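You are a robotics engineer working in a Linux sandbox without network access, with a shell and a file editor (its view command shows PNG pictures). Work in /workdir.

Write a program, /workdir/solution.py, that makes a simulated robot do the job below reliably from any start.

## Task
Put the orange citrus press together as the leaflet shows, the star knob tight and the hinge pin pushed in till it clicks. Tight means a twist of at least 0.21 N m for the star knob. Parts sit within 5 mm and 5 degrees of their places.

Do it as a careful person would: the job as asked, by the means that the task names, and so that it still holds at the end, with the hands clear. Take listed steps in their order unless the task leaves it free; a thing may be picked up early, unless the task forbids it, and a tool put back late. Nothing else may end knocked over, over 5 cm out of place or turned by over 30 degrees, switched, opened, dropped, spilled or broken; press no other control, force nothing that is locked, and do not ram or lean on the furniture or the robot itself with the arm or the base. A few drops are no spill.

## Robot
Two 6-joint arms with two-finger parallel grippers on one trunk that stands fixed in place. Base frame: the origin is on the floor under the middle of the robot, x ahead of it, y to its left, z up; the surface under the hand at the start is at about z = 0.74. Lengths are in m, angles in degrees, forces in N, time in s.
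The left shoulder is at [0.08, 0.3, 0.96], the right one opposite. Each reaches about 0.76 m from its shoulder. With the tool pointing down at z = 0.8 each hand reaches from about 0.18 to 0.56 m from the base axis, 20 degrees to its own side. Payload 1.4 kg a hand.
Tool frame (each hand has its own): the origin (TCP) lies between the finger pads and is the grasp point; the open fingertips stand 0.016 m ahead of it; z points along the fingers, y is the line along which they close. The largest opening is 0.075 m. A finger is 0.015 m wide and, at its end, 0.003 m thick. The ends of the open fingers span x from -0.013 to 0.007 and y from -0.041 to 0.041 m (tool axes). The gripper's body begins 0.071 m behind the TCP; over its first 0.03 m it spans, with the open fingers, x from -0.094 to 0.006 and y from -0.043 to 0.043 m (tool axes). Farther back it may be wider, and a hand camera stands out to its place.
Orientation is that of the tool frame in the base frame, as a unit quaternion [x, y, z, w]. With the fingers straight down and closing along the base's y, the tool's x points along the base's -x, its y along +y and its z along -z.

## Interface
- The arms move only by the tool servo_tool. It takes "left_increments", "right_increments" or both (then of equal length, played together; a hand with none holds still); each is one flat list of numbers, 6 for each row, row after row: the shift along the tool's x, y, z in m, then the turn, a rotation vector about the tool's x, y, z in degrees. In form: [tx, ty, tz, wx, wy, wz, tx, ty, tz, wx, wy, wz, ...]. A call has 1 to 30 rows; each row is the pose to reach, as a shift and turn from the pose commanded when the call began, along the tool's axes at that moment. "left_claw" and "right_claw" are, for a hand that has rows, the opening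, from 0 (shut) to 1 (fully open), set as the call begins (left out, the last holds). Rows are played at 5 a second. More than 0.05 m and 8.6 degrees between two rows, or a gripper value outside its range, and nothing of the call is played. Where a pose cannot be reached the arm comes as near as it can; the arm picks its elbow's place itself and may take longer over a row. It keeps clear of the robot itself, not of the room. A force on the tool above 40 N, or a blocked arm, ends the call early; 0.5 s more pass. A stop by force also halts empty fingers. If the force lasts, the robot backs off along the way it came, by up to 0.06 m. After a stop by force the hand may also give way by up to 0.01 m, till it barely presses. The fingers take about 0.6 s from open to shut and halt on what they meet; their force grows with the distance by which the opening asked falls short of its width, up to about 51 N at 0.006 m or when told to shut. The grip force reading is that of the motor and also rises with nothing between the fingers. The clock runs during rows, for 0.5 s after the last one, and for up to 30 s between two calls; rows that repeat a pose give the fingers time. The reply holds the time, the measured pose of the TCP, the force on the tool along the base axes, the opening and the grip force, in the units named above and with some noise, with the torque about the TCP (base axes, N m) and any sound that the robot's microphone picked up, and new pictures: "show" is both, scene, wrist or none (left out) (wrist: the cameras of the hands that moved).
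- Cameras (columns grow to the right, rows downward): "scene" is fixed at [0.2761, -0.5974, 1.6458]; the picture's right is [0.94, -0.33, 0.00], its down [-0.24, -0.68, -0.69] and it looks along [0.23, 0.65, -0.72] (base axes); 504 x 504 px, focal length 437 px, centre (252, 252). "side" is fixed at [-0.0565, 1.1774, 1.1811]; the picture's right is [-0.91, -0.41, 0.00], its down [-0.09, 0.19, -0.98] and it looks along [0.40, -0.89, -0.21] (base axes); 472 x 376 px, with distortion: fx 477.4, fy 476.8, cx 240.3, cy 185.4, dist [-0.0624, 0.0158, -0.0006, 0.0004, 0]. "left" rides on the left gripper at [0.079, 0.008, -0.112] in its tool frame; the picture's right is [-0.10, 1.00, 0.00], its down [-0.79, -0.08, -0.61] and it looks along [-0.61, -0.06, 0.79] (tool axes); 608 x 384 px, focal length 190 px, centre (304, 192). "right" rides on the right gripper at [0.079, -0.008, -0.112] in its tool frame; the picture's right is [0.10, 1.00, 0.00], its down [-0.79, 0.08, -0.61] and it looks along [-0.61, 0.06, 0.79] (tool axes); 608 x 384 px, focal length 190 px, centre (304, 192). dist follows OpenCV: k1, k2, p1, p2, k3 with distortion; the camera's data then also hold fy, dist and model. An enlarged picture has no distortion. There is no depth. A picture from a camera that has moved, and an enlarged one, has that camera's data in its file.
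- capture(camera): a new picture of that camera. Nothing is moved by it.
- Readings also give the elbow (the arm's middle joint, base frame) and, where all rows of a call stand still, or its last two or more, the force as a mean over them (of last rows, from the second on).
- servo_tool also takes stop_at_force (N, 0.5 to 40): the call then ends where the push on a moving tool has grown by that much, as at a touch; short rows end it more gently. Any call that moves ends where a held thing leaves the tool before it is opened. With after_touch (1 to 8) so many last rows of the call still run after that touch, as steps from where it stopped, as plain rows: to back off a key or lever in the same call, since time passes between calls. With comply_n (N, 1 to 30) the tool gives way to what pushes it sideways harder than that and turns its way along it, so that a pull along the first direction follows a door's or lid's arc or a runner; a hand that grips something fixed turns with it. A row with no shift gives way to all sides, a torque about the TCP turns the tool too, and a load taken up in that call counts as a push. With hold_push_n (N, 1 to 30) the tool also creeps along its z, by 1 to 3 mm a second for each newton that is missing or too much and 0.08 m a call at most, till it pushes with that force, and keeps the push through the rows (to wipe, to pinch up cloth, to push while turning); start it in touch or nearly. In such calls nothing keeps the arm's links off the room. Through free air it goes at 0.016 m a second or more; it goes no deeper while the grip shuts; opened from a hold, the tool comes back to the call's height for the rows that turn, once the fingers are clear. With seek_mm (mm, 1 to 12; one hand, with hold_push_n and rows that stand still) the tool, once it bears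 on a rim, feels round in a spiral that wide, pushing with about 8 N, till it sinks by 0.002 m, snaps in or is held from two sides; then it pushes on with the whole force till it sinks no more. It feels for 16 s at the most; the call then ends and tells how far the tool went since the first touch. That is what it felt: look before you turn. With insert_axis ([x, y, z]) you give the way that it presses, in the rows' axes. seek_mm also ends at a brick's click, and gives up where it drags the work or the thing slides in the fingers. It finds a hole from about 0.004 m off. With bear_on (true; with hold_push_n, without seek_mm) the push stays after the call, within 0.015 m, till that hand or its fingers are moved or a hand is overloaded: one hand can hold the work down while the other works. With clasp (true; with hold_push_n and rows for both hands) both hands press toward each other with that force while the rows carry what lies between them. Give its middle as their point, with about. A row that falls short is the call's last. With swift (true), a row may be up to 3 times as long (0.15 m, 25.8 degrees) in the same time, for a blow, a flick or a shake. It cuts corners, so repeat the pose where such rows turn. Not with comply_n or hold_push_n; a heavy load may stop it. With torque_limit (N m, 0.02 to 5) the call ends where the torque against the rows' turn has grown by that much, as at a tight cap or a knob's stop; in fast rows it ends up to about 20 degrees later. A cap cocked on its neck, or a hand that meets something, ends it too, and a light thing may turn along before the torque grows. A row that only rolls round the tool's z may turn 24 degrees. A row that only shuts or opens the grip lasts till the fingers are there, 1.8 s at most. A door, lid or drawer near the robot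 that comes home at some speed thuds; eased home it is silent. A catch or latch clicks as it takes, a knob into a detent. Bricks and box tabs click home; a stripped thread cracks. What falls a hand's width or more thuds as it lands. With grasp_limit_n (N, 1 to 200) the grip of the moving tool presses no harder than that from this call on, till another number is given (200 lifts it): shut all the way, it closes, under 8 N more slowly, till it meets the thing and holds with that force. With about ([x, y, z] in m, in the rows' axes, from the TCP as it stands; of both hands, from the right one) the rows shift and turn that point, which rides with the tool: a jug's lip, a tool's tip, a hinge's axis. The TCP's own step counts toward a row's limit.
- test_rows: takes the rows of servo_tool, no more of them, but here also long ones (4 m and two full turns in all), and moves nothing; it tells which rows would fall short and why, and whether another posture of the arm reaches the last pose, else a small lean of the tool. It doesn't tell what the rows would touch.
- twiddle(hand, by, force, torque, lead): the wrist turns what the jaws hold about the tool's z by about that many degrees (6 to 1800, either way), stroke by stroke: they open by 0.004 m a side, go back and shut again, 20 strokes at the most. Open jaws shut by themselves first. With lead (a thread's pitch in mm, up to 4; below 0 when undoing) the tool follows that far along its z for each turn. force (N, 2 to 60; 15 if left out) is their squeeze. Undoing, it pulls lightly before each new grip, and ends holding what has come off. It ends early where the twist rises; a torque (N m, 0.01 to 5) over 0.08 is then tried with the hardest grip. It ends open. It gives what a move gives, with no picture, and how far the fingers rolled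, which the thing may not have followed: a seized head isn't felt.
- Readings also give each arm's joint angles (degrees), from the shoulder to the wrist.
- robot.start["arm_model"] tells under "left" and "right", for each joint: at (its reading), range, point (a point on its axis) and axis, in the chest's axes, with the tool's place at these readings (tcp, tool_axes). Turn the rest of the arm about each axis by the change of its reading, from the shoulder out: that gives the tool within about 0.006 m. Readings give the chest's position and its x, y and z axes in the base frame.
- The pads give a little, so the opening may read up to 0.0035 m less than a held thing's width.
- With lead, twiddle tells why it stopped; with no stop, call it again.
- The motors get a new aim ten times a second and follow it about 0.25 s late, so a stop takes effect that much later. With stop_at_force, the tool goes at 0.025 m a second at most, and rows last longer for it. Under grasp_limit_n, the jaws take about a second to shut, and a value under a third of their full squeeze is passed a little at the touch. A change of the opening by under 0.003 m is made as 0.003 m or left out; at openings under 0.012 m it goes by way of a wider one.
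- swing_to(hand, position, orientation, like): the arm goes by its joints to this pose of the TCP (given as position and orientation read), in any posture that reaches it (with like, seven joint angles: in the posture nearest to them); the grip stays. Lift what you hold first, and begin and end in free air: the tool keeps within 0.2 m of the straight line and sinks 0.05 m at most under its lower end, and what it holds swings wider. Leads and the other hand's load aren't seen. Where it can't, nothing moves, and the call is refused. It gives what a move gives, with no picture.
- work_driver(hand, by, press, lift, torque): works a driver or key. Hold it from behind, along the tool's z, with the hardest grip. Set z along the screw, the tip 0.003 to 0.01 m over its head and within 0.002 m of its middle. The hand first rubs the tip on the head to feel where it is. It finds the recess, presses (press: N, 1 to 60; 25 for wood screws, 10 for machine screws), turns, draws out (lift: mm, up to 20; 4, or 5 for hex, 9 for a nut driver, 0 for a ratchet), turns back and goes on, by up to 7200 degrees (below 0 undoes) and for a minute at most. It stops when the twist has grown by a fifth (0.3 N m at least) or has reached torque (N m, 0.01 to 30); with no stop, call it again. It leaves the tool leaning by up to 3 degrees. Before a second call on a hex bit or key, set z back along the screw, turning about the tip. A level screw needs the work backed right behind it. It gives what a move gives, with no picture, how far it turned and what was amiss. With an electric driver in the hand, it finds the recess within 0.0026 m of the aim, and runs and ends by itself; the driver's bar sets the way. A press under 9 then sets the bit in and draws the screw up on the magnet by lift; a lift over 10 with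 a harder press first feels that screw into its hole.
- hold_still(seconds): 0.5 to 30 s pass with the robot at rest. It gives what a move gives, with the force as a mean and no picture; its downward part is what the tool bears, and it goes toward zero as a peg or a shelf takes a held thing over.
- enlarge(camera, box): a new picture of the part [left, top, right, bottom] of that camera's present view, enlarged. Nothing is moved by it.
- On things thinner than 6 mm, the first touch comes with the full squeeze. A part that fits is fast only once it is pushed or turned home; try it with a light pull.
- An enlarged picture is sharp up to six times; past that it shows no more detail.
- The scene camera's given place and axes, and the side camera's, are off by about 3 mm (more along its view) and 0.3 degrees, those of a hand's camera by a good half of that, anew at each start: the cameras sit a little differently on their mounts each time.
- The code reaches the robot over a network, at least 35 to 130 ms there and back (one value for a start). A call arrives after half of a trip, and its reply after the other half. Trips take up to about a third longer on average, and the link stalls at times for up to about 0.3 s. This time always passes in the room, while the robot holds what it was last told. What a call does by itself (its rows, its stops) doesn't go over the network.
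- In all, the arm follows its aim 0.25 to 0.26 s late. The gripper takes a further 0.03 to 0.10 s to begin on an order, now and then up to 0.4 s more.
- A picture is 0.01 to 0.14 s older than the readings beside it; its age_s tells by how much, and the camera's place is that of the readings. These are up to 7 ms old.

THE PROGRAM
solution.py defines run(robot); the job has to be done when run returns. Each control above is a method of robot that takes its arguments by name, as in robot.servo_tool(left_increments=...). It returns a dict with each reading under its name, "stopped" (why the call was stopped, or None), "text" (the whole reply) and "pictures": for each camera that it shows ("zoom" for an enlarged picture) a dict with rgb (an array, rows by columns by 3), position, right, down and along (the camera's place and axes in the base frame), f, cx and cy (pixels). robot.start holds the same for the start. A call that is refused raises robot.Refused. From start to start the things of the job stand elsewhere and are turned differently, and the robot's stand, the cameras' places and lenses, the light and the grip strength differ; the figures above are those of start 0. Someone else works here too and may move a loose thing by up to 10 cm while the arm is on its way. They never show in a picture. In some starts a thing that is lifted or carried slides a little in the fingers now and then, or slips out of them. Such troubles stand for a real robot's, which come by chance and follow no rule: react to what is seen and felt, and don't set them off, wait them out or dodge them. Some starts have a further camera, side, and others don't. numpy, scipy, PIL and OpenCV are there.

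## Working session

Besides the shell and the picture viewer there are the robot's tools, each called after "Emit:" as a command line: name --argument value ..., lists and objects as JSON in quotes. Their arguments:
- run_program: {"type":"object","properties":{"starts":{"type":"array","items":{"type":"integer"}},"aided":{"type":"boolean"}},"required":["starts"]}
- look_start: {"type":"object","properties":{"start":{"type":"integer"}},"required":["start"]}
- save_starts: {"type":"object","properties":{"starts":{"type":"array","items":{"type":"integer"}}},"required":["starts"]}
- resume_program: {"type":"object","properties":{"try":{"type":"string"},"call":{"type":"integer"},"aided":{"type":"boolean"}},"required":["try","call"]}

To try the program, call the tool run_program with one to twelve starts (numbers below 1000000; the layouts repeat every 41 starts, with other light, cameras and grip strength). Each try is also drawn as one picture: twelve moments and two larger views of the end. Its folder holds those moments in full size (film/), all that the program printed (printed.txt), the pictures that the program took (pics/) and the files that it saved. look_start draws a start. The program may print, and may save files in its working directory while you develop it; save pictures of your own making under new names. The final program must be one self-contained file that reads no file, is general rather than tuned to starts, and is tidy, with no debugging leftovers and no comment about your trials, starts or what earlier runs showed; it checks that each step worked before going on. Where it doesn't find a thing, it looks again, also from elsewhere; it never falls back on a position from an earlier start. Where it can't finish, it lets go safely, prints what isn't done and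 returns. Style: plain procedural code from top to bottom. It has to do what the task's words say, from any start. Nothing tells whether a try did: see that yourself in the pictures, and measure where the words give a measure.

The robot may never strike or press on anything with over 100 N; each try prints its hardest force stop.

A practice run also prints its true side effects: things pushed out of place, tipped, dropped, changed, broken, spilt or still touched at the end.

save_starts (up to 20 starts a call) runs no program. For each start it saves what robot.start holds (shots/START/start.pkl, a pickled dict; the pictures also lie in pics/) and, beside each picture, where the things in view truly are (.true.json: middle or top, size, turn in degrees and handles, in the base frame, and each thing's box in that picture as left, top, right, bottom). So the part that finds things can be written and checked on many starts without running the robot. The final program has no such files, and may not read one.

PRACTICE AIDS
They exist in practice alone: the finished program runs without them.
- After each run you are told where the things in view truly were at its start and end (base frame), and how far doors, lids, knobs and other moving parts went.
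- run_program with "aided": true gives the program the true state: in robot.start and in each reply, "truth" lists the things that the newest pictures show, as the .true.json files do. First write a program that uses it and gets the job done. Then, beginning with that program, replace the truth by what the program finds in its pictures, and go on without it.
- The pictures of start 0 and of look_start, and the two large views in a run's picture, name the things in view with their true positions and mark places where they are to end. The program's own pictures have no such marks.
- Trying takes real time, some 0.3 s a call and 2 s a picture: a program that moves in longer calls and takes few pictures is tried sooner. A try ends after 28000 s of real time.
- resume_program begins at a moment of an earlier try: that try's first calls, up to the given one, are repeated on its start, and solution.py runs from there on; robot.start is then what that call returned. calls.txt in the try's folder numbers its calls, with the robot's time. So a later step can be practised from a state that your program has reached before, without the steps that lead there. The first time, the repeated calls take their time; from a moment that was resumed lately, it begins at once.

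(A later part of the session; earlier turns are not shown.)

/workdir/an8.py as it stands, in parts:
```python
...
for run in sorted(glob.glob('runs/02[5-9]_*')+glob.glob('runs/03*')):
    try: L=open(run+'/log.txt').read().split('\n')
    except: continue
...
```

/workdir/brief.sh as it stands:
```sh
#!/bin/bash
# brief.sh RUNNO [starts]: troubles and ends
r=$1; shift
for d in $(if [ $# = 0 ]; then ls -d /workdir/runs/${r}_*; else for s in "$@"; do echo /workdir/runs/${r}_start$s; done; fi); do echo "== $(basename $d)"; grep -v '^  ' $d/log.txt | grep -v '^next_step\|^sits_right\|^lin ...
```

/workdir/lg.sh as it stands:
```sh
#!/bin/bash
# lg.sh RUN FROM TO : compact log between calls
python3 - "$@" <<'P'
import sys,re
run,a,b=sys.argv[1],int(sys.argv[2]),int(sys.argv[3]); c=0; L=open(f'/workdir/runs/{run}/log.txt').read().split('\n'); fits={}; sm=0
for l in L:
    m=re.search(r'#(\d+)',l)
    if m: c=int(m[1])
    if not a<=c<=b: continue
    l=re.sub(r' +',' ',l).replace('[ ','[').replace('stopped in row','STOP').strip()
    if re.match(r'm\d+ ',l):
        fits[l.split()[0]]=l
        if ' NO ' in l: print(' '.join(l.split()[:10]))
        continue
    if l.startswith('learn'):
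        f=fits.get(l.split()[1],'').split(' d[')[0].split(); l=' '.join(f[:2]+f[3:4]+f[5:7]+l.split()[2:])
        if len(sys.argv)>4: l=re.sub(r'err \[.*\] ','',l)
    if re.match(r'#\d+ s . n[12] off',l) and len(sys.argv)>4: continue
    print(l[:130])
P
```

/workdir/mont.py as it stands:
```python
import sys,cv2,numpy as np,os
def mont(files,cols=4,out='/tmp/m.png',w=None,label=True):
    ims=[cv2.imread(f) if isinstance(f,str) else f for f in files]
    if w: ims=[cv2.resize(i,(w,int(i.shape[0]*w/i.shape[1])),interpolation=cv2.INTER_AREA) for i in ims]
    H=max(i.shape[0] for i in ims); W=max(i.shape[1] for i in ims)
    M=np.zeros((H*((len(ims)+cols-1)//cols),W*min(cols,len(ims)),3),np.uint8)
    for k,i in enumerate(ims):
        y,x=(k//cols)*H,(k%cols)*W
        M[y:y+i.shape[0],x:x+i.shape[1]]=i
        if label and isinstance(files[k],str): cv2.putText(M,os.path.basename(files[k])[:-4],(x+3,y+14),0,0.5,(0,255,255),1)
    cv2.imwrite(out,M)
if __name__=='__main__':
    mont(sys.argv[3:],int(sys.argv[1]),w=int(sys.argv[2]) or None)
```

Emit:
run_program --starts '[146,76,109,187,228,199,240,176,198,195,169,178]' --aided true

```text
start 146: the program ran to its end; ended at 832 s after 515 calls; force stops 0; side effects: none; picture: runs/033_start146/film.png
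truly, at the start (base frame, m): citrus press stand middle [0.397, 0.166, 0.85], turned -88.0 degrees; ring arm middle [0.336, -0.063, 0.767], turned -91.0 degrees; juice funnel middle [0.47, -0.256, 0.774], turned 115.0 degrees; reamer cone middle [0.238, -0.292, 0.769], turned -79.0 degrees; fork head middle [0.242, -0.001, 0.767], turned -91.0 degrees; press lever middle [0.483, -0.065, 0.786], turned -90.0 degrees; star knob middle [0.17, -0.174, 0.754], turned 95.0 degrees; hinge pin middle [0.236, -0.088, 0.759], turned -91.0 degrees; parts board middle [0.35, -0.134, 0.744], turned -91.0 degrees; candied ginger tin middle [0.36, 0.308, 0.753], turned -105.0 degrees; dried pineapple packet middle [0.25, 0.305, 0.753], turned -82.0 degrees; vent cap middle [0.37, -0.375, 0.75], turned -90.0 degrees; berry bar middle [0.465, 0.3, 0.75], turned -96.0 degrees; lamp post middle [0.481, 0.398, 0.835], turned -90.0 degrees; filler cap middle [0.23, 0.39, 0.749], turned -90.0 degrees; chard marker middle [0.315, 0.425, 0.775], turned -90.0 degrees
truly, at the end (base frame, m): citrus press stand middle [0.341, 0.162, 0.85], turned -1.0 degrees; ring arm middle [0.342, 0.162, 0.87], turned -1.0 degrees; juice funnel middle [0.369, 0.161, 0.857], turned -173.0 degrees; reamer cone middle [0.371, 0.16, 0.887], turned -1.0 degrees; fork head middle [0.296, 0.163, 0.93], turned -1.0 degrees; press lever middle [0.403, 0.159, 0.906], turned -2.0 degrees; star knob middle [0.283, 0.163, 0.959], turned 149.0 degrees; hinge pin middle [0.313, 0.155, 0.933], turned -1.0 degrees; level float middle [0.225, 0.465, 0.781], turned -90.0 degrees; filler cap middle [0.23, 0.39, 0.749], turned -90.0 degrees; dried pineapple packet middle [0.25, 0.305, 0.753], turned -82.0 degrees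; drying tray middle [0.272, -0.54, 0.756], turned -90.0 degrees; chard marker middle [0.315, 0.425, 0.775], turned -90.0 degrees; garden deck middle [0.245, 0.7, 0.751], turned -90.0 degrees

start 76: the program ran to its end; ended at 952 s after 609 calls; force stops 0; side effects: none; picture: runs/033_start76/film.png
truly, at the start (base frame, m): citrus press stand middle [0.365, 0.185, 0.85], turned 171.0 degrees; ring arm middle [0.329, -0.082, 0.767], turned -88.0 degrees; juice funnel middle [0.522, -0.257, 0.769], turned -61.0 degrees; reamer cone middle [0.319, -0.244, 0.769], turned -88.0 degrees; fork head middle [0.233, -0.023, 0.767], turned -88.0 degrees; press lever middle [0.495, -0.015, 0.786], turned -80.0 degrees; star knob middle [0.182, -0.289, 0.754], turned 96.0 degrees; hinge pin middle [0.23, -0.111, 0.759], turned -88.0 degrees; parts board middle [0.346, -0.153, 0.744], turned -88.0 degrees; dried pineapple packet middle [0.25, 0.305, 0.753], turned -82.0 degrees; candied ginger tin middle [0.36, 0.308, 0.753], turned -105.0 degrees; vent cap middle [0.37, -0.375, 0.75], turned -90.0 degrees; berry bar middle [0.465, 0.3, 0.75], turned -96.0 degrees; filler cap middle [0.23, 0.39, 0.749], turned -90.0 degrees; chard marker middle [0.315, 0.425, 0.775], turned -90.0 degrees; lamp post middle [0.481, 0.398, 0.835], turned -90.0 degrees
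truly, at the end (base frame, m): citrus press stand middle [0.352, 0.142, 0.85], turned 0.0 degrees; ring arm middle [0.353, 0.142, 0.87], turned 0.0 degrees; juice funnel middle [0.379, 0.141, 0.857], turned -30.0 degrees; reamer cone middle [0.382, 0.141, 0.887], turned -45.0 degrees; fork head middle [0.306, 0.142, 0.93], turned 0.0 degrees; press lever middle [0.414, 0.142, 0.906], turned 0.0 degrees; star knob middle [0.294, 0.141, 0.959], turned 149.0 degrees; hinge pin middle [0.324, 0.134, 0.933], turned 0.0 degrees; level float middle [0.225, 0.465, 0.781], turned -90.0 degrees; filler cap middle [0.23, 0.39, 0.749], turned -90.0 degrees; drying tray middle [0.272, -0.54, 0.756], turned -90.0 degrees; dried pineapple packet middle [0.25, 0.305, 0.753], turned -82.0 degrees; chard marker middle [0.315, 0.425, 0.775], turned -90.0 degrees; garden deck middle [0.245, 0.7, 0.751], turned -90.0 degrees

start 109: the program ran to its end; ended at 855 s after 584 calls; force stops 0; side effects: none; picture: runs/033_start109/film.png
truly, at the start (base frame, m): citrus press stand middle [0.488, 0.205, 0.85], turned 172.0 degrees; ring arm middle [0.486, -0.024, 0.767], turned -95.0 degrees; juice funnel middle [0.607, -0.239, 0.774], turned 111.0 degrees; reamer cone middle [0.458, -0.183, 0.769], turned -95.0 degrees; fork head middle [0.396, 0.045, 0.767], turned -95.0 degrees; press lever middle [0.599, -0.049, 0.786], turned -95.0 degrees; star knob middle [0.383, -0.154, 0.76], turned -83.0 degrees; hinge pin middle [0.384, -0.042, 0.759], turned -95.0 degrees; parts board middle [0.495, -0.096, 0.744], turned -95.0 degrees; vent cap middle [0.47, -0.325, 0.75], turned -90.0 degrees; dried pineapple packet middle [0.35, 0.355, 0.753], turned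 -82.0 degrees; candied ginger tin middle [0.46, 0.358, 0.753], turned -105.0 degrees; drying tray middle [0.372, -0.49, 0.756], turned -90.0 degrees; filler cap middle [0.33, 0.44, 0.749], turned -90.0 degrees
truly, at the end (base frame, m): citrus press stand middle [0.415, 0.216, 0.85], turned 3.0 degrees; ring arm middle [0.416, 0.216, 0.87], turned 3.0 degrees; juice funnel middle [0.443, 0.219, 0.857], turned 157.0 degrees; reamer cone middle [0.444, 0.218, 0.887], turned -24.0 degrees; fork head middle [0.37, 0.214, 0.93], turned 3.0 degrees; press lever middle [0.477, 0.218, 0.906], turned 2.0 degrees; star knob middle [0.357, 0.213, 0.959], turned 107.0 degrees; hinge pin middle [0.388, 0.207, 0.933], turned 3.0 degrees; level float middle [0.325, 0.515, 0.781], turned -90.0 degrees; filler cap middle [0.33, 0.44, 0.749], turned -90.0 degrees

start 187: the program ran to its end; ended at 857 s after 519 calls; force stops 0; side effects: none; picture: runs/033_start187/film.png
truly, at the start (base frame, m): citrus press stand middle [0.397, 0.166, 0.85], turned -88.0 degrees; ring arm middle [0.336, -0.063, 0.767], turned -91.0 degrees; juice funnel middle [0.47, -0.256, 0.774], turned 115.0 degrees; reamer cone middle [0.238, -0.292, 0.769], turned -79.0 degrees; fork head middle [0.242, -0.001, 0.767], turned -91.0 degrees; press lever middle [0.483, -0.065, 0.786], turned -90.0 degrees; star knob middle [0.17, -0.174, 0.754], turned 95.0 degrees; hinge pin middle [0.236, -0.088, 0.759], turned -91.0 degrees; parts board middle [0.35, -0.134, 0.744], turned -91.0 degrees; dried pineapple packet middle [0.25, 0.305, 0.753], turned -82.0 degrees; candied ginger tin middle [0.36, 0.308, 0.753], turned -105.0 degrees; berry bar middle [0.465, 0.3, 0.75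], turned -96.0 degrees; lamp post middle [0.481, 0.398, 0.835], turned -90.0 degrees; vent cap middle [0.37, -0.375, 0.75], turned -90.0 degrees; filler cap middle [0.23, 0.39, 0.749], turned -90.0 degrees; chard marker middle [0.315, 0.425, 0.775], turned -90.0 degrees
truly, at the end (base frame, m): citrus press stand middle [0.344, 0.161, 0.85], turned -1.0 degrees; ring arm middle [0.345, 0.161, 0.87], turned -1.0 degrees; juice funnel middle [0.371, 0.161, 0.857], turned -155.0 degrees; reamer cone middle [0.373, 0.161, 0.887], turned -2.0 degrees; fork head middle [0.299, 0.162, 0.93], turned -1.0 degrees; press lever middle [0.405, 0.159, 0.906], turned -2.0 degrees; star knob middle [0.286, 0.162, 0.959], turned 94.0 degrees; hinge pin middle [0.316, 0.154, 0.933], turned -1.0 degrees; level float middle [0.225, 0.465, 0.781], turned -90.0 degrees; filler cap middle [0.23, 0.39, 0.749], turned -90.0 degrees; drying tray middle [0.272, -0.54, 0.756], turned -90.0 degrees; dried pineapple packet middle [0.25, 0.305, 0.753], turned -82.0 degrees; chard marker middle [0.315, 0.425, 0.775], turned -90.0 degrees; garden deck middle [0.245, 0.7, 0.751], turned -90.0 degrees

start 228: the program ran to its end; ended at 589 s after 346 calls; force stops 0; side effects: none; picture: runs/033_start228/film.png
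truly, at the start (base frame, m): citrus press stand middle [0.397, 0.166, 0.85], turned -88.0 degrees; ring arm middle [0.336, -0.063, 0.767], turned -91.0 degrees; juice funnel middle [0.47, -0.256, 0.774], turned 115.0 degrees; reamer cone middle [0.238, -0.292, 0.769], turned -79.0 degrees; fork head middle [0.242, -0.001, 0.767], turned -91.0 degrees; press lever middle [0.483, -0.065, 0.786], turned -90.0 degrees; star knob middle [0.17, -0.174, 0.754], turned 95.0 degrees; hinge pin middle [0.236, -0.088, 0.759], turned -91.0 degrees; parts board middle [0.35, -0.134, 0.744], turned -91.0 degrees; dried pineapple packet middle [0.25, 0.305, 0.753], turned -82.0 degrees; candied ginger tin middle [0.36, 0.308, 0.753], turned -105.0 degrees; berry bar middle [0.465, 0.3, 0.75], turned -96.0 degrees; lamp post middle [0.481, 0.398, 0.835], turned -90.0 degrees; filler cap middle [0.23, 0.39, 0.749], turned -90.0 degrees; chard marker middle [0.315, 0.425, 0.775], turned -90.0 degrees; kale marker middle [0.365, 0.425, 0.775], turned -90.0 degrees
truly, at the end (base frame, m): citrus press stand middle [0.345, 0.158, 0.85], turned 0.0 degrees; ring arm middle [0.346, 0.158, 0.87], turned 0.0 degrees; juice funnel middle [0.373, 0.157, 0.857], turned -167.0 degrees; reamer cone middle [0.375, 0.157, 0.887], turned 0.0 degrees; fork head middle [0.299, 0.158, 0.93], turned 0.0 degrees; press lever middle [0.483, -0.065, 0.786], turned -90.0 degrees; star knob middle [0.159, -0.178, 0.754], turned 94.0 degrees; hinge pin middle [0.236, -0.088, 0.759], turned -91.0 degrees; level float middle [0.225, 0.465, 0.781], turned -90.0 degrees; filler cap middle [0.23, 0.39, 0.749], turned -90.0 degrees; dried pineapple packet middle [0.25, 0.305, 0.753], turned -82.0 degrees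; drying tray middle [0.272, -0.54, 0.756], turned -90.0 degrees; chard marker middle [0.315, 0.425, 0.775], turned -90.0 degrees; garden deck middle [0.245, 0.7, 0.751], turned -90.0 degrees
Not done: star knob, lever, hinge pin. the star knob is not where it was

start 199: the program ran to its end; ended at 855 s after 544 calls; force stops 0; side effects: none; picture: runs/033_start199/film.png
truly, at the start (base frame, m): citrus press stand middle [0.365, 0.186, 0.85], turned 171.0 degrees; ring arm middle [0.329, -0.082, 0.767], turned -88.0 degrees; juice funnel middle [0.522, -0.257, 0.769], turned -61.0 degrees; reamer cone middle [0.319, -0.244, 0.769], turned -88.0 degrees; fork head middle [0.233, -0.023, 0.767], turned -88.0 degrees; press lever middle [0.495, -0.015, 0.786], turned -80.0 degrees; star knob middle [0.183, -0.289, 0.754], turned 96.0 degrees; hinge pin middle [0.23, -0.111, 0.759], turned -88.0 degrees; parts board middle [0.346, -0.153, 0.744], turned -88.0 degrees; vent cap middle [0.37, -0.375, 0.75], turned -90.0 degrees; dried pineapple packet middle [0.25, 0.305, 0.753], turned -82.0 degrees; candied ginger tin middle [0.36, 0.308, 0.753], turned -105.0 degrees; filler cap middle [0.23, 0.39, 0.749], turned -90.0 degrees; berry bar middle [0.465, 0.3, 0.75], turned -96.0 degrees; chard marker middle [0.315, 0.425, 0.775], turned -90.0 degrees; lamp post middle [0.481, 0.398, 0.835], turned -90.0 degrees
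truly, at the end (base frame, m): citrus press stand middle [0.348, 0.148, 0.85], turned 1.0 degrees; ring arm middle [0.349, 0.148, 0.87], turned 1.0 degrees; juice funnel middle [0.376, 0.149, 0.857], turned 17.0 degrees; reamer cone middle [0.378, 0.15, 0.887], turned -45.0 degrees; fork head middle [0.303, 0.147, 0.93], turned 1.0 degrees; press lever middle [0.41, 0.148, 0.906], turned 0.0 degrees; star knob middle [0.29, 0.147, 0.959], turned 150.0 degrees; hinge pin middle [0.32, 0.14, 0.933], turned 1.0 degrees; level float middle [0.225, 0.465, 0.781], turned -90.0 degrees; filler cap middle [0.23, 0.39, 0.749], turned -90.0 degrees; dried pineapple packet middle [0.25, 0.305, 0.753], turned -82.0 degrees; drying tray middle [0.272, -0.54, 0.756], turned -90.0 degrees; chard marker middle [0.315, 0.425, 0.775], turned -90.0 degrees; garden deck middle [0.245, 0.7, 0.751], turned -90.0 degrees

start 240: the program ran to its end; ended at 808 s after 541 calls; force stops 0; side effects: none; picture: runs/033_start240/film.png
truly, at the start (base frame, m): citrus press stand middle [0.365, 0.185, 0.85], turned 171.0 degrees; ring arm middle [0.329, -0.082, 0.767], turned -88.0 degrees; juice funnel middle [0.522, -0.257, 0.769], turned -61.0 degrees; reamer cone middle [0.319, -0.244, 0.769], turned -88.0 degrees; fork head middle [0.233, -0.023, 0.767], turned -88.0 degrees; press lever middle [0.495, -0.015, 0.786], turned -80.0 degrees; star knob middle [0.182, -0.289, 0.754], turned 96.0 degrees; hinge pin middle [0.23, -0.111, 0.759], turned -88.0 degrees; parts board middle [0.346, -0.153, 0.744], turned -88.0 degrees; vent cap middle [0.37, -0.375, 0.75], turned -90.0 degrees; dried pineapple packet middle [0.25, 0.305, 0.753], turned -82.0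 degrees; candied ginger tin middle [0.36, 0.308, 0.753], turned -105.0 degrees; berry bar middle [0.465, 0.3, 0.75], turned -96.0 degrees; filler cap middle [0.23, 0.39, 0.749], turned -90.0 degrees; leaflet middle [0.684, -0.351, 0.873], turned -90.0 degrees; drying tray middle [0.272, -0.54, 0.756], turned -90.0 degrees
truly, at the end (base frame, m): citrus press stand middle [0.352, 0.148, 0.85], turned 2.0 degrees; ring arm middle [0.352, 0.148, 0.87], turned 2.0 degrees; juice funnel middle [0.379, 0.149, 0.857], turned -27.0 degrees; reamer cone middle [0.38, 0.148, 0.887], turned -43.0 degrees; fork head middle [0.306, 0.146, 0.93], turned 3.0 degrees; press lever middle [0.413, 0.151, 0.906], turned 3.0 degrees; star knob middle [0.294, 0.146, 0.959], turned -148.0 degrees; hinge pin middle [0.324, 0.14, 0.933], turned 3.0 degrees; level float middle [0.225, 0.465, 0.781], turned -90.0 degrees; filler cap middle [0.23, 0.39, 0.749], turned -90.0 degrees; drying tray middle [0.272, -0.54, 0.756], turned -90.0 degrees; dried pineapple packet middle [0.25, 0.305, 0.753], turned -82.0 degrees; chard marker middle [0.315, 0.425, 0.775], turned -90.0 degrees; garden deck middle [0.245, 0.7, 0.751], turned -90.0 degrees

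start 176: the program ran to its end; ended at 1099 s after 717 calls; force stops 3, the hardest at 46 N; side effects: none; picture: runs/033_start176/film.png
truly, at the start (base frame, m): citrus press stand middle [0.467, 0.256, 0.85], turned -93.0 degrees; ring arm middle [0.492, 0.031, 0.767], turned -92.0 degrees; juice funnel middle [0.644, -0.187, 0.774], turned 155.0 degrees; reamer cone middle [0.502, -0.142, 0.769], turned -90.0 degrees; fork head middle [0.4, 0.096, 0.767], turned -92.0 degrees; press lever middle [0.607, 0.011, 0.786], turned -92.0 degrees; star knob middle [0.319, -0.133, 0.754], turned -84.0 degrees; hinge pin middle [0.391, 0.009, 0.759], turned -92.0 degrees; parts board middle [0.504, -0.041, 0.744], turned -92.0 degrees; dried pineapple packet middle [0.4, 0.405, 0.753], turned -82.0 degrees; candied ginger tin middle [0.51, 0.408, 0.753], turned -105.0 degrees; vent cap middle [0.52, -0.275, 0.75], turned -90.0 degrees; filler cap middle [0.38, 0.49, 0.749], turned -90.0 degrees
truly, at the end (base frame, m): citrus press stand middle [0.412, 0.261, 0.85], turned -1.0 degrees; ring arm middle [0.413, 0.262, 0.87], turned -1.0 degrees; juice funnel middle [0.439, 0.262, 0.857], turned -148.0 degrees; reamer cone middle [0.441, 0.262, 0.887], turned 12.0 degrees; fork head middle [0.367, 0.262, 0.93], turned -1.0 degrees; press lever middle [0.474, 0.26, 0.906], turned -1.0 degrees; star knob middle [0.354, 0.263, 0.959], turned 178.0 degrees; hinge pin middle [0.384, 0.254, 0.933], turned -1.0 degrees

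start 198: the program ran to its end; ended at 969 s after 644 calls; force stops 0; side effects: none; picture: runs/033_start198/film.png
truly, at the start (base frame, m): citrus press stand middle [0.404, 0.216, 0.85], turned -149.0 degrees; ring arm middle [0.432, -0.008, 0.767], turned -89.0 degrees; juice funnel middle [0.539, -0.198, 0.774], turned -89.0 degrees; reamer cone middle [0.32, -0.222, 0.769], turned -77.0 degrees; fork head middle [0.336, 0.052, 0.767], turned -89.0 degrees; press lever middle [0.622, -0.016, 0.775], turned -98.0 degrees; star knob middle [0.285, -0.139, 0.754], turned 43.0 degrees; hinge pin middle [0.332, -0.035, 0.759], turned -89.0 degrees; parts board middle [0.448, -0.079, 0.744], turned -89.0 degrees; dried pineapple packet middle [0.35, 0.355, 0.753], turned -82.0 degrees; candied ginger tin middle [0.46, 0.358, 0.753], turned -105.0 degrees; vent cap middle [0.47, -0.325, 0.75], turned -90.0 degrees; filler cap middle [0.33, 0.44, 0.749], turned -90.0 degrees; chard marker middle [0.415, 0.475, 0.775], turned -90.0 degrees; berry bar middle [0.565, 0.35, 0.75], turned -96.0 degrees; kale marker middle [0.465, 0.475, 0.775], turned -90.0 degrees
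truly, at the end (base frame, m): citrus press stand middle [0.354, 0.213, 0.85], turned -3.0 degrees; ring arm middle [0.354, 0.213, 0.87], turned -3.0 degrees; juice funnel middle [0.381, 0.213, 0.857], turned 5.0 degrees; reamer cone middle [0.381, 0.212, 0.887], turned -109.0 degrees; fork head middle [0.308, 0.216, 0.93], turned -3.0 degrees; press lever middle [0.415, 0.21, 0.906], turned -3.0 degrees; star knob middle [0.296, 0.216, 0.959], turned -90.0 degrees; hinge pin middle [0.325, 0.207, 0.933], turned -3.0 degrees

start 195: the program ran to its end; ended at 492 s after 367 calls; force stops 0; side effects: none; picture: runs/033_start195/film.png
truly, at the start (base frame, m): citrus press stand middle [0.473, 0.238, 0.85], turned 9.0 degrees; ring arm middle [0.484, -0.034, 0.767], turned -88.0 degrees; juice funnel middle [0.662, -0.256, 0.769], turned 6.0 degrees; reamer cone middle [0.408, -0.22, 0.769], turned 24.0 degrees; fork head middle [0.384, 0.052, 0.767], turned -87.0 degrees; press lever middle [0.644, 0.012, 0.786], turned 85.0 degrees; star knob middle [0.448, 0.14, 0.751], turned -122.0 degrees; hinge pin middle [0.384, -0.036, 0.759], turned -87.0 degrees; drying tray middle [0.422, -0.49, 0.756], turned -90.0 degrees; dried pineapple packet middle [0.4, 0.355, 0.753], turned -82.0 degrees; candied ginger tin middle [0.51, 0.358, 0.753], turned -105.0 degrees; filler cap middle [0.38, 0.44, 0.749], turned -90.0 degrees; vent cap middle [0.52, -0.325, 0.75], turned -90.0 degrees; chard marker middle [0.465, 0.475, 0.775], turned -90.0 degrees; level float middle [0.375, 0.515, 0.781], turned -90.0 degrees; kale marker middle [0.515, 0.475, 0.775], turned -90.0 degrees
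truly, at the end (base frame, m): citrus press stand middle [0.39, 0.234, 0.85], turned 0.0 degrees; ring arm middle [0.391, 0.235, 0.87], turned 0.0 degrees; juice funnel middle [0.417, 0.236, 0.857], turned 58.0 degrees; reamer cone middle [0.418, 0.237, 0.887], turned 135.0 degrees; fork head middle [0.345, 0.235, 0.93], turned 0.0 degrees; press lever middle [0.644, 0.012, 0.786], turned 85.0 degrees; star knob middle [0.448, 0.127, 0.754], turned -131.0 degrees; hinge pin middle [0.384, -0.036, 0.759], turned -87.0 degrees
Not done: star knob, lever, hinge pin. no hand can take the star knob and bring it on

start 169: the program ran to its end; ended at 663 s after 470 calls; force stops 0; side effects: none; picture: runs/033_start169/film.png
truly, at the start (base frame, m): citrus press stand middle [0.369, 0.261, 0.85], turned 98.0 degrees; ring arm middle [0.327, 0.026, 0.767], turned -91.0 degrees; juice funnel middle [0.513, -0.209, 0.769], turned -75.0 degrees; reamer cone middle [0.285, -0.173, 0.769], turned 112.0 degrees; fork head middle [0.234, 0.09, 0.767], turned -91.0 degrees; press lever middle [0.478, 0.028, 0.786], turned 71.0 degrees; star knob middle [0.197, -0.092, 0.76], turned 73.0 degrees; hinge pin middle [0.227, 0.002, 0.759], turned -91.0 degrees; parts board middle [0.341, -0.046, 0.744], turned -91.0 degrees; candied ginger tin middle [0.36, 0.408, 0.753], turned -105.0 degrees; dried pineapple packet middle [0.25, 0.405, 0.753], turned -82.0 degrees; vent cap middle [0.37, -0.275, 0.75], turned -90.0 degrees; berry bar middle [0.465, 0.4, 0.75], turned -96.0 degrees; lamp post middle [0.481, 0.498, 0.835], turned -90.0 degrees; filler cap middle [0.23, 0.49, 0.749], turned -90.0 degrees; chard marker middle [0.315, 0.525, 0.775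], turned -90.0 degrees
truly, at the end (base frame, m): citrus press stand middle [0.343, 0.251, 0.85], turned -1.0 degrees; ring arm middle [0.344, 0.25, 0.87], turned -1.0 degrees; juice funnel middle [0.369, 0.25, 0.857], turned -29.0 degrees; reamer cone middle [0.369, 0.249, 0.887], turned -120.0 degrees; fork head middle [0.298, 0.252, 0.93], turned -1.0 degrees; press lever middle [0.405, 0.249, 0.906], turned -2.0 degrees; star knob middle [0.285, 0.252, 0.959], turned 171.0 degrees; hinge pin middle [0.315, 0.244, 0.933], turned -1.0 degrees; dried pineapple packet middle [0.25, 0.405, 0.753], turned -82.0 degrees; drying tray middle [0.272, -0.44, 0.756], turned -90.0 degrees; chard marker middle [0.315, 0.525, 0.775], turned -90.0 degrees

start 178: the program ran to its end; ended at 850 s after 616 calls; force stops 1, the hardest at 40 N; side effects: none; picture: runs/033_start178/film.png
truly, at the start (base frame, m): citrus press stand middle [0.288, 0.218, 0.85], turned 157.0 degrees; ring arm middle [0.319, -0.021, 0.767], turned -91.0 degrees; juice funnel middle [0.474, -0.205, 0.774], turned 87.0 degrees; reamer cone middle [0.246, -0.215, 0.769], turned -158.0 degrees; fork head middle [0.225, 0.043, 0.767], turned -91.0 degrees; press lever middle [0.433, -0.039, 0.786], turned -91.0 degrees; star knob middle [0.217, -0.089, 0.76], turned -167.0 degrees; hinge pin middle [0.218, -0.044, 0.759], turned -91.0 degrees; parts board middle [0.332, -0.092, 0.744], turned -91.0 degrees; dried pineapple packet middle [0.25, 0.355, 0.753], turned -82.0 degrees; candied ginger tin middle [0.36, 0.358, 0.753], turned -105.0 degrees; berry bar middle [0.465, 0.35, 0.75], turned -96.0 degrees; vent cap middle [0.37, -0.325, 0.75], turned -90.0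 degrees; filler cap middle [0.23, 0.44, 0.749], turned -90.0 degrees; lamp post middle [0.481, 0.448, 0.835], turned -90.0 degrees; chard marker middle [0.315, 0.475, 0.775], turned -90.0 degrees
truly, at the end (base frame, m): citrus press stand middle [0.342, 0.206, 0.85], turned -2.0 degrees; ring arm middle [0.343, 0.207, 0.87], turned -2.0 degrees; juice funnel middle [0.369, 0.205, 0.857], turned 95.0 degrees; reamer cone middle [0.371, 0.205, 0.887], turned -109.0 degrees; fork head middle [0.297, 0.208, 0.93], turned -2.0 degrees; press lever middle [0.404, 0.203, 0.906], turned -3.0 degrees; star knob middle [0.284, 0.209, 0.959], turned -78.0 degrees; hinge pin middle [0.314, 0.2, 0.933], turned -2.0 degrees; level float middle [0.225, 0.515, 0.781], turned -90.0 degrees; filler cap middle [0.23, 0.44, 0.749], turned -90.0 degrees; drying tray middle [0.272, -0.49, 0.756], turned -90.0 degrees; dried pineapple packet middle [0.25, 0.355, 0.753], turned -82.0 degrees; chard marker middle [0.315, 0.475, 0.775], turned -90.0 degrees
```

```bash
cd /workdir && ./brief.sh 033
```

```text
== 033_start109
(l stand 30)21 (l stand 0)67 (l ring 30)104 !!ring arm lost look_below(left)175 (r funnel 50)176 ~ (l cone 40)225 !!reamer cone lost look_below(left)263 (l head 0)264 (r knob 0)294 v305 (l knob 0)313 s s screw_down(left)349 tight424 tight437 (r lever 47)445 v457 (l lever 20)466 s (l pin 0)503 v513 (l pin 10)522 push_through(l pin)545 click_pin()553 straighten_lever()572 END calls 584 sim 855s fast ['knob', 'lever', 'pin'] real 1821s cpu 121s fitted ['ring', 'funnel', 'cone', 'head', 'knob', 'lever', 'pin'] 

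== 033_start146
(l stand 10)35 (l ring 4)72 (r funnel 35)104 ~ (l cone 40)141 (l head 10)173 (r knob 120)221 v236 !!star knob lost look_below(right)247 (r knob 0)249 v259 (l knob 0)267 s screw_down(left)296 tight375 (r lever 15)387 v399 (l lever 20)408 s (r pin 0)443 v452 (l pin 10)460 push_through(l pin)484 click_pin()494 straighten_lever()512 END calls 515 sim 832s fast ['knob', 'lever', 'pin'] real 1746s cpu 134s fitted ['ring', 'funnel', 'cone', 'head', 'knob', 'lever', 'pin'] 

== 033_start169
(l stand 10)25 (l ring 4)67 (r funnel 55)98 ~ (l cone 25)146 (l head 10)177 (l knob 0)207 s s screw_down(left)251 tight331 (l lever 0)342 s (r pin 0)381 v394 (l pin 10)403 push_through(l pin)431 click_pin()449 straighten_lever()467 END calls 470 sim 663s fast ['knob', 'lever', 'pin'] real 1429s cpu 73s fitted ['ring', 'funnel', 'cone', 'head', 'knob', 'lever', 'pin'] 

== 033_start176
(l stand 0)24 !!stand lost look_below(left)37 (l stand 0)61 !!stand lost look_below(left)66 (l stand 0)91 !!stand lost look_below(left)96 (l stand 0)124 !!stand lost look_below(left)129 (l stand 0)146 (l ring 30)188 (r funnel 55)229 !!funnel lies otherwise than it seemed look_below(right)235 (r funnel 55)235 ~ (l cone 40)287 (l head 10)322 v330 (l head 30)339 (l knob 70)373 v388 (l knob 0)398 s screw_down(left)423 tight505 (r lever 61)515 v527 !!lever lost look_below(right)538 (l lever 20)542 s s s s s (l pin 0)628 v638 (l pin 10)647 push_through(l pin)670 click_pin()687 straighten_lever()705 END calls 717 sim 1099s fast ['knob', 'lever', 'pin'] real 2382s cpu 140s fitted ['ring', 'funnel', 'cone', 'head', 'knob', 'lever', 'pin'] 

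== 033_start178
(l stand 10)22 (l stand 0)60 !!left arm was stopped on its way look_below(left)64 (l stand 0)64 !!stand lost look_below(left)68 (l stand 10)86 (l ring 4)114 (r funnel 45)147 ~ (l cone 30)193 (l head 10)223 (l knob 0)257 s screw_down(left)282 tight361 (l lever 20)372 s (r pin 0)400 v412 (l pin 10)420 push_through(l pin)445 s push_through(l pin)476 s s s !!hinge pin does not go in find_in_hand(l pin)546 push_through(l pin)565 click_pin()585 straighten_lever()604 END calls 616 sim 850s fast ['knob', 'lever', 'pin'] real 1975s cpu 98s fitted ['ring', 'funnel', 'cone', 'head', 'knob', 'lever', 'pin'] 

== 033_start187
(l stand 10)27 (l ring 4)68 (r funnel 35)102 ~ (l cone 40)155 (l head 10)185 (r knob 120)214 v230 (r knob 60)239 v251 (l knob 0)259 s s screw_down(left)303 tight382 (r lever 15)393 v403 (l lever 20)412 s (r pin 0)448 v457 (l pin 10)465 push_through(l pin)490 click_pin()498 straighten_lever()516 END calls 519 sim 857s fast ['knob', 'lever', 'pin'] real 1849s cpu 133s fitted ['ring', 'funnel', 'cone', 'head', 'knob', 'lever', 'pin'] 

== 033_start195
(l stand 10)31 (l ring 30)65 (r funnel 65)101 ~ ~ (l cone 40)190 (l head 0)223 (l knob 150)272 v283 !!left arm was stopped on its way look_below(left)286 TROUBLE no hand can take the star knob and bring it on TROUBLE no hand can take the star knob and bring it on TROUBLE no hand can take the star knob and bring it on TROUBLE no hand can take the star knob and bring it on TROUBLE no hand can take the star knob and bring it on END calls 367 sim 492s fast [] real 1053s cpu 141s fitted ['ring', 'funnel', 'cone', 'head'] 

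== 033_start198
(l stand 10)25 (l stand 0)59 (l ring 4)100 (r funnel 45)139 !!funnel lost look_below(right)144 (l funnel 45)166 ~ (l cone 35)210 !!left arm was stopped on its way look_below(left)225 (l cone 25)229 (l head 10)259 v271 (l head 30)280 (r knob 70)312 v323 (l knob 40)332 v344 (l knob 0)352 s s screw_down(left)391 tight470 (r lever 45)482 v494 (l lever 20)502 s s s (l pin 0)560 v568 (l pin 10)576 push_through(l pin)602 click_pin()613 straighten_lever()632 END calls 644 sim 969s fast ['knob', 'lever', 'pin'] real 2045s cpu 155s fitted ['ring', 'funnel', 'cone', 'head', 'knob', 'lever', 'pin'] 

== 033_start199
(l stand 10)17 (l stand 0)57 (l ring 4)92 (r funnel 55)130 ~ (l cone 40)186 (l head 20)214 (r knob 120)249 v260 (r knob 60)269 v279 (l knob 0)287 s s screw_down(left)336 tight411 (l lever 20)422 s (r pin 0)458 v468 (l pin 0)477 push_through(l pin)507 click_pin()522 straighten_lever()541 END calls 544 sim 855s fast ['knob', 'lever', 'pin'] real 1931s cpu 125s fitted ['ring', 'funnel', 'cone', 'head', 'knob', 'lever', 'pin'] 

== 033_start228
(l stand 10)27 (l ring 4)68 !!ring arm lost look_below(left)72 (l ring 30)75 (r funnel 35)110 ~ (l cone 40)154 (l head 10)187 (r knob 120)217 !!star knob lost look_below(right)230 (r knob 70)252 !!star knob lost look_below(right)257 (r knob 70)281 !!star knob lost look_below(right)286 (r knob 70)309 !!star knob lost look_below(right)314 (r knob 70)337 !!star knob lost look_below(right)342 END calls 346 sim 589s fast [] real 1235s cpu 218s fitted ['ring', 'funnel', 'cone', 'head'] 

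== 033_start240
(l stand 10)23 (l stand 0)64 (l ring 4)101 (r funnel 55)137 ~ (l cone 35)183 (l head 20)219 (r knob 120)252 v267 (l knob 40)275 v289 (l knob 0)297 s screw_down(left)322 tight403 (l lever 20)414 s (r pin 0)455 v467 (l pin 10)475 push_through(l pin)501 click_pin()510 straighten_lever()529 END calls 541 sim 808s fast ['knob', 'lever', 'pin'] real 1705s cpu 119s fitted ['ring', 'funnel', 'cone', 'head', 'knob', 'lever', 'pin'] 

== 033_start76
(l stand 10)26 (l stand 0)66 (l ring 4)95 (r funnel 55)129 ~ (l cone 40)179 (l head 20)209 (r knob 120)262 !!star knob lost look_below(right)266 (r knob 120)268 !!star knob lies otherwise than it seemed look_below(right)272 (r knob 115)272 v283 (r knob 50)292 v301 (l knob 0)309 s screw_down(left)339 tight419 (l lever 20)430 s s (l lever 20)472 s (r pin 0)502 v512 (l pin 10)520 push_through(l pin)544 s push_through(l pin)570 click_pin()580 straighten_lever()597 END calls 609 sim 952s fast ['knob', 'lever', 'pin'] real 2158s cpu 180s fitted ['ring', 'funnel', 'cone', 'head', 'knob', 'lever', 'pin'] 
```

```bash
cd /workdir && grep -H "STOP\|stopped in row" runs/033_*/log.txt | grep -v "grown\|touch" | sed 's/runs\/033_//;s/\/log.txt//' | cut -c1-260 | head -40
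```

```text
start109:  #142 s l n6 14 off [-1.2  0.2  5.8] 1.0 F[-2 -1  4] tq-0.06 w7.0 stopped in row 6 (left hand): the force on the tool changed by as much as was asked; the commanded pose now lies on the row's line, as far along as the tool got
start109:  #156 s l n6 14 off [ 1.  -0.1 13.2] 1.4 F[-3  2  3] tq-0.24 w7.3 stopped in row 5 (left hand): the force on the tool changed by as much as was asked; the commanded pose now lies on the row's line, as far along as the tool got
start109:  #161 s l n6 14 off [-1.1 -0.3 10.8] 0.7 F[-3  2  4] tq-0.19 w7.0 stopped in row 5 (left hand): the force on the tool changed by as much as was asked; the commanded pose now lies on the row's line, as far along as the tool got
start109:  #166 s l n5 14 off [-2.1 -0.8 10.6] 1.0 F[-6  1  3] tq-0.17 w7.0 stopped in row 4 (left hand): the force on the tool changed by as much as was asked; the commanded pose now lies on the row's line, as far along as the tool got
start109:  #331 s l n30 16 off [-0.5 -1.1  7.4] 0.8 F[-1  1  1] tq-0.02 w30.8 stopped in row 30 (left hand): the force on the tool changed by as much as was asked; the commanded pose now lies on the row's line, as far along as the tool got
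start109:  #349 s l n7 9 off [ 0.1 -0.2 -8.8] 0.4 F[ 1 -1  2] tq0.01 w30.8 stopped in row 4 (left hand): the force on the tool changed by as much as was asked; the commanded pose now lies on the row's line, as far along as the tool got
start109:  #424 s l n18 on False 0.2 off [-0.6 -1.2  0.5] 35.6 F[2 0 2] tq-0.09 w30.4 stopped in row 14 (left hand): the torque grew by the amount asked; the commanded pose is now the measured one
start109:  #437 s l n18 on False 0.2 off [ 2.7 -3.5  4.4] 115.3 F[ 2 -1  2] tq0.10 w29.4 stopped in row 3 (left hand): the torque grew by the amount asked; the commanded pose is now the measured one
start146:  #296 s l n7 9 off [ 0.3 -0.1 -8.9] 0.3 F[1 0 0] tq-0.03 w31.0 stopped in row 4 (left hand): the force on the tool changed by as much as was asked; the commanded pose now lies on the row's line, as far along as the tool got
start146:  #375 s l n18 on False 0.2 off [-0.9 -4.5 -1.3] 74.8 F[2 0 0] tq-0.09 w27.0 stopped in row 8 (left hand): the torque grew by the amount asked; the commanded pose is now the measured one
start169:  #230 s l n30 16 off [-1.2 -1.2  5.5] 0.5 F[-2  2  2] tq0.00 w31.0 stopped in row 28 (left hand): the force on the tool changed by as much as was asked; the commanded pose now lies on the row's line, as far along as the tool got
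start169:  #232 s l n19 on 20 off [0.3 0.1 3.1] 91.4 F[ 2 -1  1] tq-0.04 w31.0 stopped in row 8 (left hand): the force on the tool changed by as much as was asked; the commanded pose now lies on the row's line, as far along as the tool got
start169:  #251 s l n7 9 off [ 0.4  0.  -8.7] 0.4 F[-1  4 -4] tq-0.06 w31.0 stopped in row 4 (left hand): the force on the tool changed by as much as was asked; the commanded pose now lies on the row's line, as far along as the tool got
start169:  #331 s l n18 on False 0.2 off [ 3.1 -3.6 -0.4] 75.6 F[2 1 2] tq-0.09 w27.0 stopped in row 8 (left hand): the torque grew by the amount asked; the commanded pose is now the measured one
start176:  #28 s l n7  off [-12.4  40.   33.1] 14.4 F[-2  0 11] tq-0.02 w40.0 stopped in row 6 (left hand): the force on the tool passed its limit at 45 N (the readings are from after the stop); the commanded pose is now the measured one
start176:  #32 s l n7  off [-9.9 46.2 34.3] 15.8 F[-2  0 12] tq-0.01 w40.0 stopped in row 5 (left hand): the force on the tool passed its limit at 44 N (the readings are from after the stop); the commanded pose is now the measured one
start176:  #34 s l n8 16 off [-12.7  15.5  35.9] 16.1 F[0 2 3] tq0.04 w40.0 stopped in row 4 (left hand): the force on the tool passed its limit at 46 N (the readings are from after the stop); the commanded pose is now the measured one
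start176:  #423 s l n7 9 off [-0.2 -0.3 -8.9] 0.2 F[ 3 -1  1] tq-0.02 w31.0 stopped in row 3 (left hand): the force on the tool changed by as much as was asked; the commanded pose now lies on the row's line, as far along as the tool got
start176:  #505 s l n18 on False 0.2 off [ 0.5 -4.8  2.1] 72.0 F[3 2 4] tq-0.20 w27.2 stopped in row 9 (left hand): the torque grew by the amount asked; the commanded pose is now the measured one
start178:  #62 s l n15 on w=40  off [ 39.7 -11.8  30.7] 14.1 F[ 6  0 -1] tq-0.01 w40.3 stopped in row 15 (left hand): the force on the tool passed its limit at 40 N (the readings are from after the stop); the commanded pose is now the measured one
start178:  #282 s l n7 9 off [-0.5 -0.4 -8.9] 0.2 F[1 0 0] tq-0.03 w31.0 stopped in row 4 (left hand): the force on the tool changed by as much as was asked; the commanded pose now lies on the row's line, as far along as the tool got
start178:  #361 s l n18 on False 0.2 off [ 2.3 -2.7 -0.9] 76.3 F[3 1 2] tq-0.16 w27.0 stopped in row 8 (left hand): the torque grew by the amount asked; the commanded pose is now the measured one
start187:  #279 s l n30 16 off [-0.6 -2.7  6.3] 1.1 F[1 1 2] tq0.01 w31.0 stopped in row 30 (left hand): the force on the tool changed by as much as was asked; the commanded pose now lies on the row's line, as far along as the tool got
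start187:  #303 s l n7 9 off [-0.7 -1.2 -8.6] 0.5 F[ 1 -2  3] tq-0.02 w31.0 stopped in row 5 (left hand): the force on the tool changed by as much as was asked; the commanded pose now lies on the row's line, as far along as the tool got
start187:  #382 s l n18 on False 0.2 off [-1.5 -4.3 -1.1] 77.1 F[4 0 2] tq-0.09 w27.0 stopped in row 8 (left hand): the torque grew by the amount asked; the commanded pose is now the measured one
start195:  #284 s l n21  off [ 53.4 149.4  41.9] 78.7 F[ 1  0 -1] tq0.00 w0.0 stopped in row 6 (left hand): the held thing left the tool; the commanded pose is now the measured one
start198:  #223 s l n19  off [ -46.  -310.9 -128.7] 34.7 F[ 1  0 -1] tq0.00 w0.0 stopped in row 5 (left hand): the held thing left the tool; the commanded pose is now the measured one
start198:  #391 s l n7 9 off [-0.1 -0.4 -8.8] 0.4 F[ 4 -3  1] tq0.05 w31.0 stopped in row 5 (left hand): the force on the tool changed by as much as was asked; the commanded pose now lies on the row's line, as far along as the tool got
start198:  #470 s l n18 on False 0.2 off [-2.5  0.8  0.5] 6.8 F[ 0  1 -1] tq-0.06 w27.0 stopped in row 18 (left hand): the torque grew by the amount asked; the commanded pose is now the measured one
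start199:  #336 s l n7 9 off [ 0.1 -0.1 -9. ] 0.3 F[ 1 -2  2] tq0.00 w31.0 stopped in row 4 (left hand): the force on the tool changed by as much as was asked; the commanded pose now lies on the row's line, as far along as the tool got
start199:  #411 s l n18 on False 0.2 off [-1.6 -4.   0.9] 77.2 F[0 0 0] tq0.00 w26.7 stopped in row 8 (left hand): the torque grew by the amount asked; the commanded pose is now the measured one
start228:  #226 s r n3 on w=0 200 off [-12.7  -1.4  13.5] 4.8 F[1 0 2] tq0.00 w0.0 stopped in row 2 (right hand): the held thing left the tool; the commanded pose is now the measured one
start240:  #322 s l n7 9 off [-0.5 -1.1 -9. ] 0.3 F[ 0 -2  0] tq-0.02 w30.9 stopped in row 4 (left hand): the force on the tool changed by as much as was asked; the commanded pose now lies on the row's line, as far along as the tool got
start240:  #403 s l n18 on False 0.2 off [-2.3 -4.8  0.5] 77.3 F[4 0 2] tq-0.06 w26.8 stopped in row 8 (left hand): the torque grew by the amount asked; the commanded pose is now the measured one
start76:  #339 s l n7 9 off [ 0.  -0.1 -9.1] 0.1 F[-1  0 -1] tq-0.03 w30.9 stopped in row 3 (left hand): the force on the tool changed by as much as was asked; the commanded pose now lies on the row's line, as far along as the tool got
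start76:  #419 s l n18 on False 0.2 off [-2.3 -4.7  0.5] 75.2 F[2 2 0] tq-0.09 w26.9 stopped in row 8 (left hand): the torque grew by the amount asked; the commanded pose is now the measured one
```

```bash
cd /workdir && ./lg.sh 033_start176 20 70 q | grep -v "NO sc0.[012]" | head -70
```

```text
err [-1.8 -3.8 -2.6]
find(scene . cone . 0.3) #21
m25 #22 cone sc0.68 ev80 err [-1.8 -1.8 0.5]
find(scene . pin . 0.3) #22
m26 #23 pin sc0.52 ev14 off -2.7 70.7 1.0
find(scene . knob . 0.3) #23
m35 #24 s knob NO sc0.37 ev2 su4 co0.79 len97
m33 #24 knob sc0.67 ev9 err [-3. 2. 2.5]
next_step() #24
move_stand() #24
take(left stand lean0 w20) #24
#25 s l n17 w=40 off [-1.9 0.8 1.1] 0.4 F[-1 -3 -2] tq0.06 w40.0
#26 s l n17 on w=40 off [-7.4 27.1 22.7] 9.4 F[-4 3 24] tq0.09 w39.7
m36 #27 stand sc0.65 ev72 err [-2.7 -0.2 0.3]
#28 s l n7 off [-12.4 40. 33.1] 14.4 F[-2 0 11] tq-0.02 w40.0 STOP 6 (left hand): the force on the tool passed its limit at 45 N (
m39 #29 stand~ sc0.67 ev72 err [-1. 1.6 0.5]
#30 s l n8 off [-13.7 34.8 22.2] 11.9 F[-4 5 32] tq0.05 w39.4
m40 #31 l stand NO sc0.33 ev-12 su38 co0.89 len860
m41 #31 stand~ sc0.62 ev52 err [-5.3 0.2 -0.2]
#32 s l n7 off [-9.9 46.2 34.3] 15.8 F[-2 0 12] tq-0.01 w40.0 STOP 5 (left hand): the force on the tool passed its limit at 44 N (
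#33 s l n8 off [-10.9 41.9 25. ] 13.7 F[-6 7 29] tq0.13 w39.7
#34 s l n8 16 off [-12.7 15.5 35.9] 16.1 F[0 2 3] tq0.04 w40.0 STOP 4 (left hand): the force on the tool passed its limit at 46 N 
#35 s l n8 off [-9.4 46.1 25.5] 14.5 F[-5 12 25] tq0.14 w39.7
TROUBLE the stand is not where it was
recover() #35
#36 s l n3 on w=40 200 off [-9.4 46.2 25.5] 14.5 F[-5 13 25] tq0.22 w39.7
#37 s l n6 off [6.3 -40.4 -32.1] 16.8 F[-2 1 -1] tq0.04 w40.0
look_below(left) #37
next_step() #37
survey(ring) #37
#38 s l n17 off [5.9 1.7 -7.5] 1.8 F[2 3 1] tq-0.03 w40.0
#39 s l n17 on off [5.1 3.2 -5.5] 1.5 F[-2 3 2] tq0.02 w40.0
find(scene . stand . 0.6) #41
#47 s l n26 off [2.6 2.4 -0.9] 0.7 F[-2 2 -5] tq0.04 w40.0
find(left . stand . 0.3) #48
#54 s l n26 off [0.7 3.2 2.1] 0.4 F[-2 3 1] tq-0.04 w40.0
#55 s r n26 off [-0.7 -1.5 -0.5] 0.3 F[-2 -1 -2] tq-0.03 w74.9
find(right . stand . 0.3) #56
m56 #57 stand sc0.65 ev59 err [40.6 25.3 -0.2]
#61 s r n26 off [2.6 -2.4 0.4] 0.4 F[-1 -1 1] tq0.03 w74.9
next_step() #61
move_stand() #61
take(left stand lean0 w20) #61
#62 s l n19 w=40 off [-0.5 1.2 1.5] 0.8 F[-3 -4 -2] tq0.06 w40.0
#63 s l n18 on w=40 off [-1. -0.5 1.8] 0.5 F[-6 0 -1] tq-0.01 w40.0
TROUBLE the stand is not where it was
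recover() #64
#65 s l n3 on w=40 200 off [-1.1 -0.4 1.5] 0.5 F[0 -1 1] tq0.03 w40.0
#66 s l n5 off [2.2 -0.3 0.2] 0.4 F[-7 0 -2] tq0.02 w40.0
look_below(left) #66
next_step() #66
survey(ring) #66
#67 s l n17 off [-1.1 -0.2 1.9] 0.9 F[3 4 2] tq-0.06 w40.0
#68 s l n17 on off [0.7 1.1 4.1] 0.6 F[1 1 1] tq-0.01 w40.0
find(scene . stand . 0.6) #70
```

```bash
cd /workdir && ls runs/033_start176/film; sed -n 24,40p runs/033_start176/calls.txt | cut -c1-150; python3 mont.py 3 600 runs/033_start176/v027.jpg runs/033_start176/v029.jpg runs/033_start176/v031.jpg runs/033_start176/v041.jpg runs/033_start176/v064.jpg runs/033_start176/film/01_*.png
```

```text
00_0s.png
01_37s.png
02_82s.png
03_121s.png
04_187s.png
05_268s.png
06_371s.png
07_516s.png
08_708s.png
09_840s.png
10_989s.png
11_1099s.png
24 24.9 s enlarge
25 31.0 s servo_tool
26 35.0 s servo_tool
27 35.2 s enlarge
28 37.3 s servo_tool
29 37.5 s enlarge
30 40.0 s servo_tool
31 40.1 s enlarge
32 41.9 s servo_tool
33 44.2 s servo_tool
34 45.4 s servo_tool
35 47.8 s servo_tool
36 49.0 s servo_tool
37 50.9 s servo_tool
38 55.0 s servo_tool
39 59.0 s servo_tool
40 59.1 s enlarge
```

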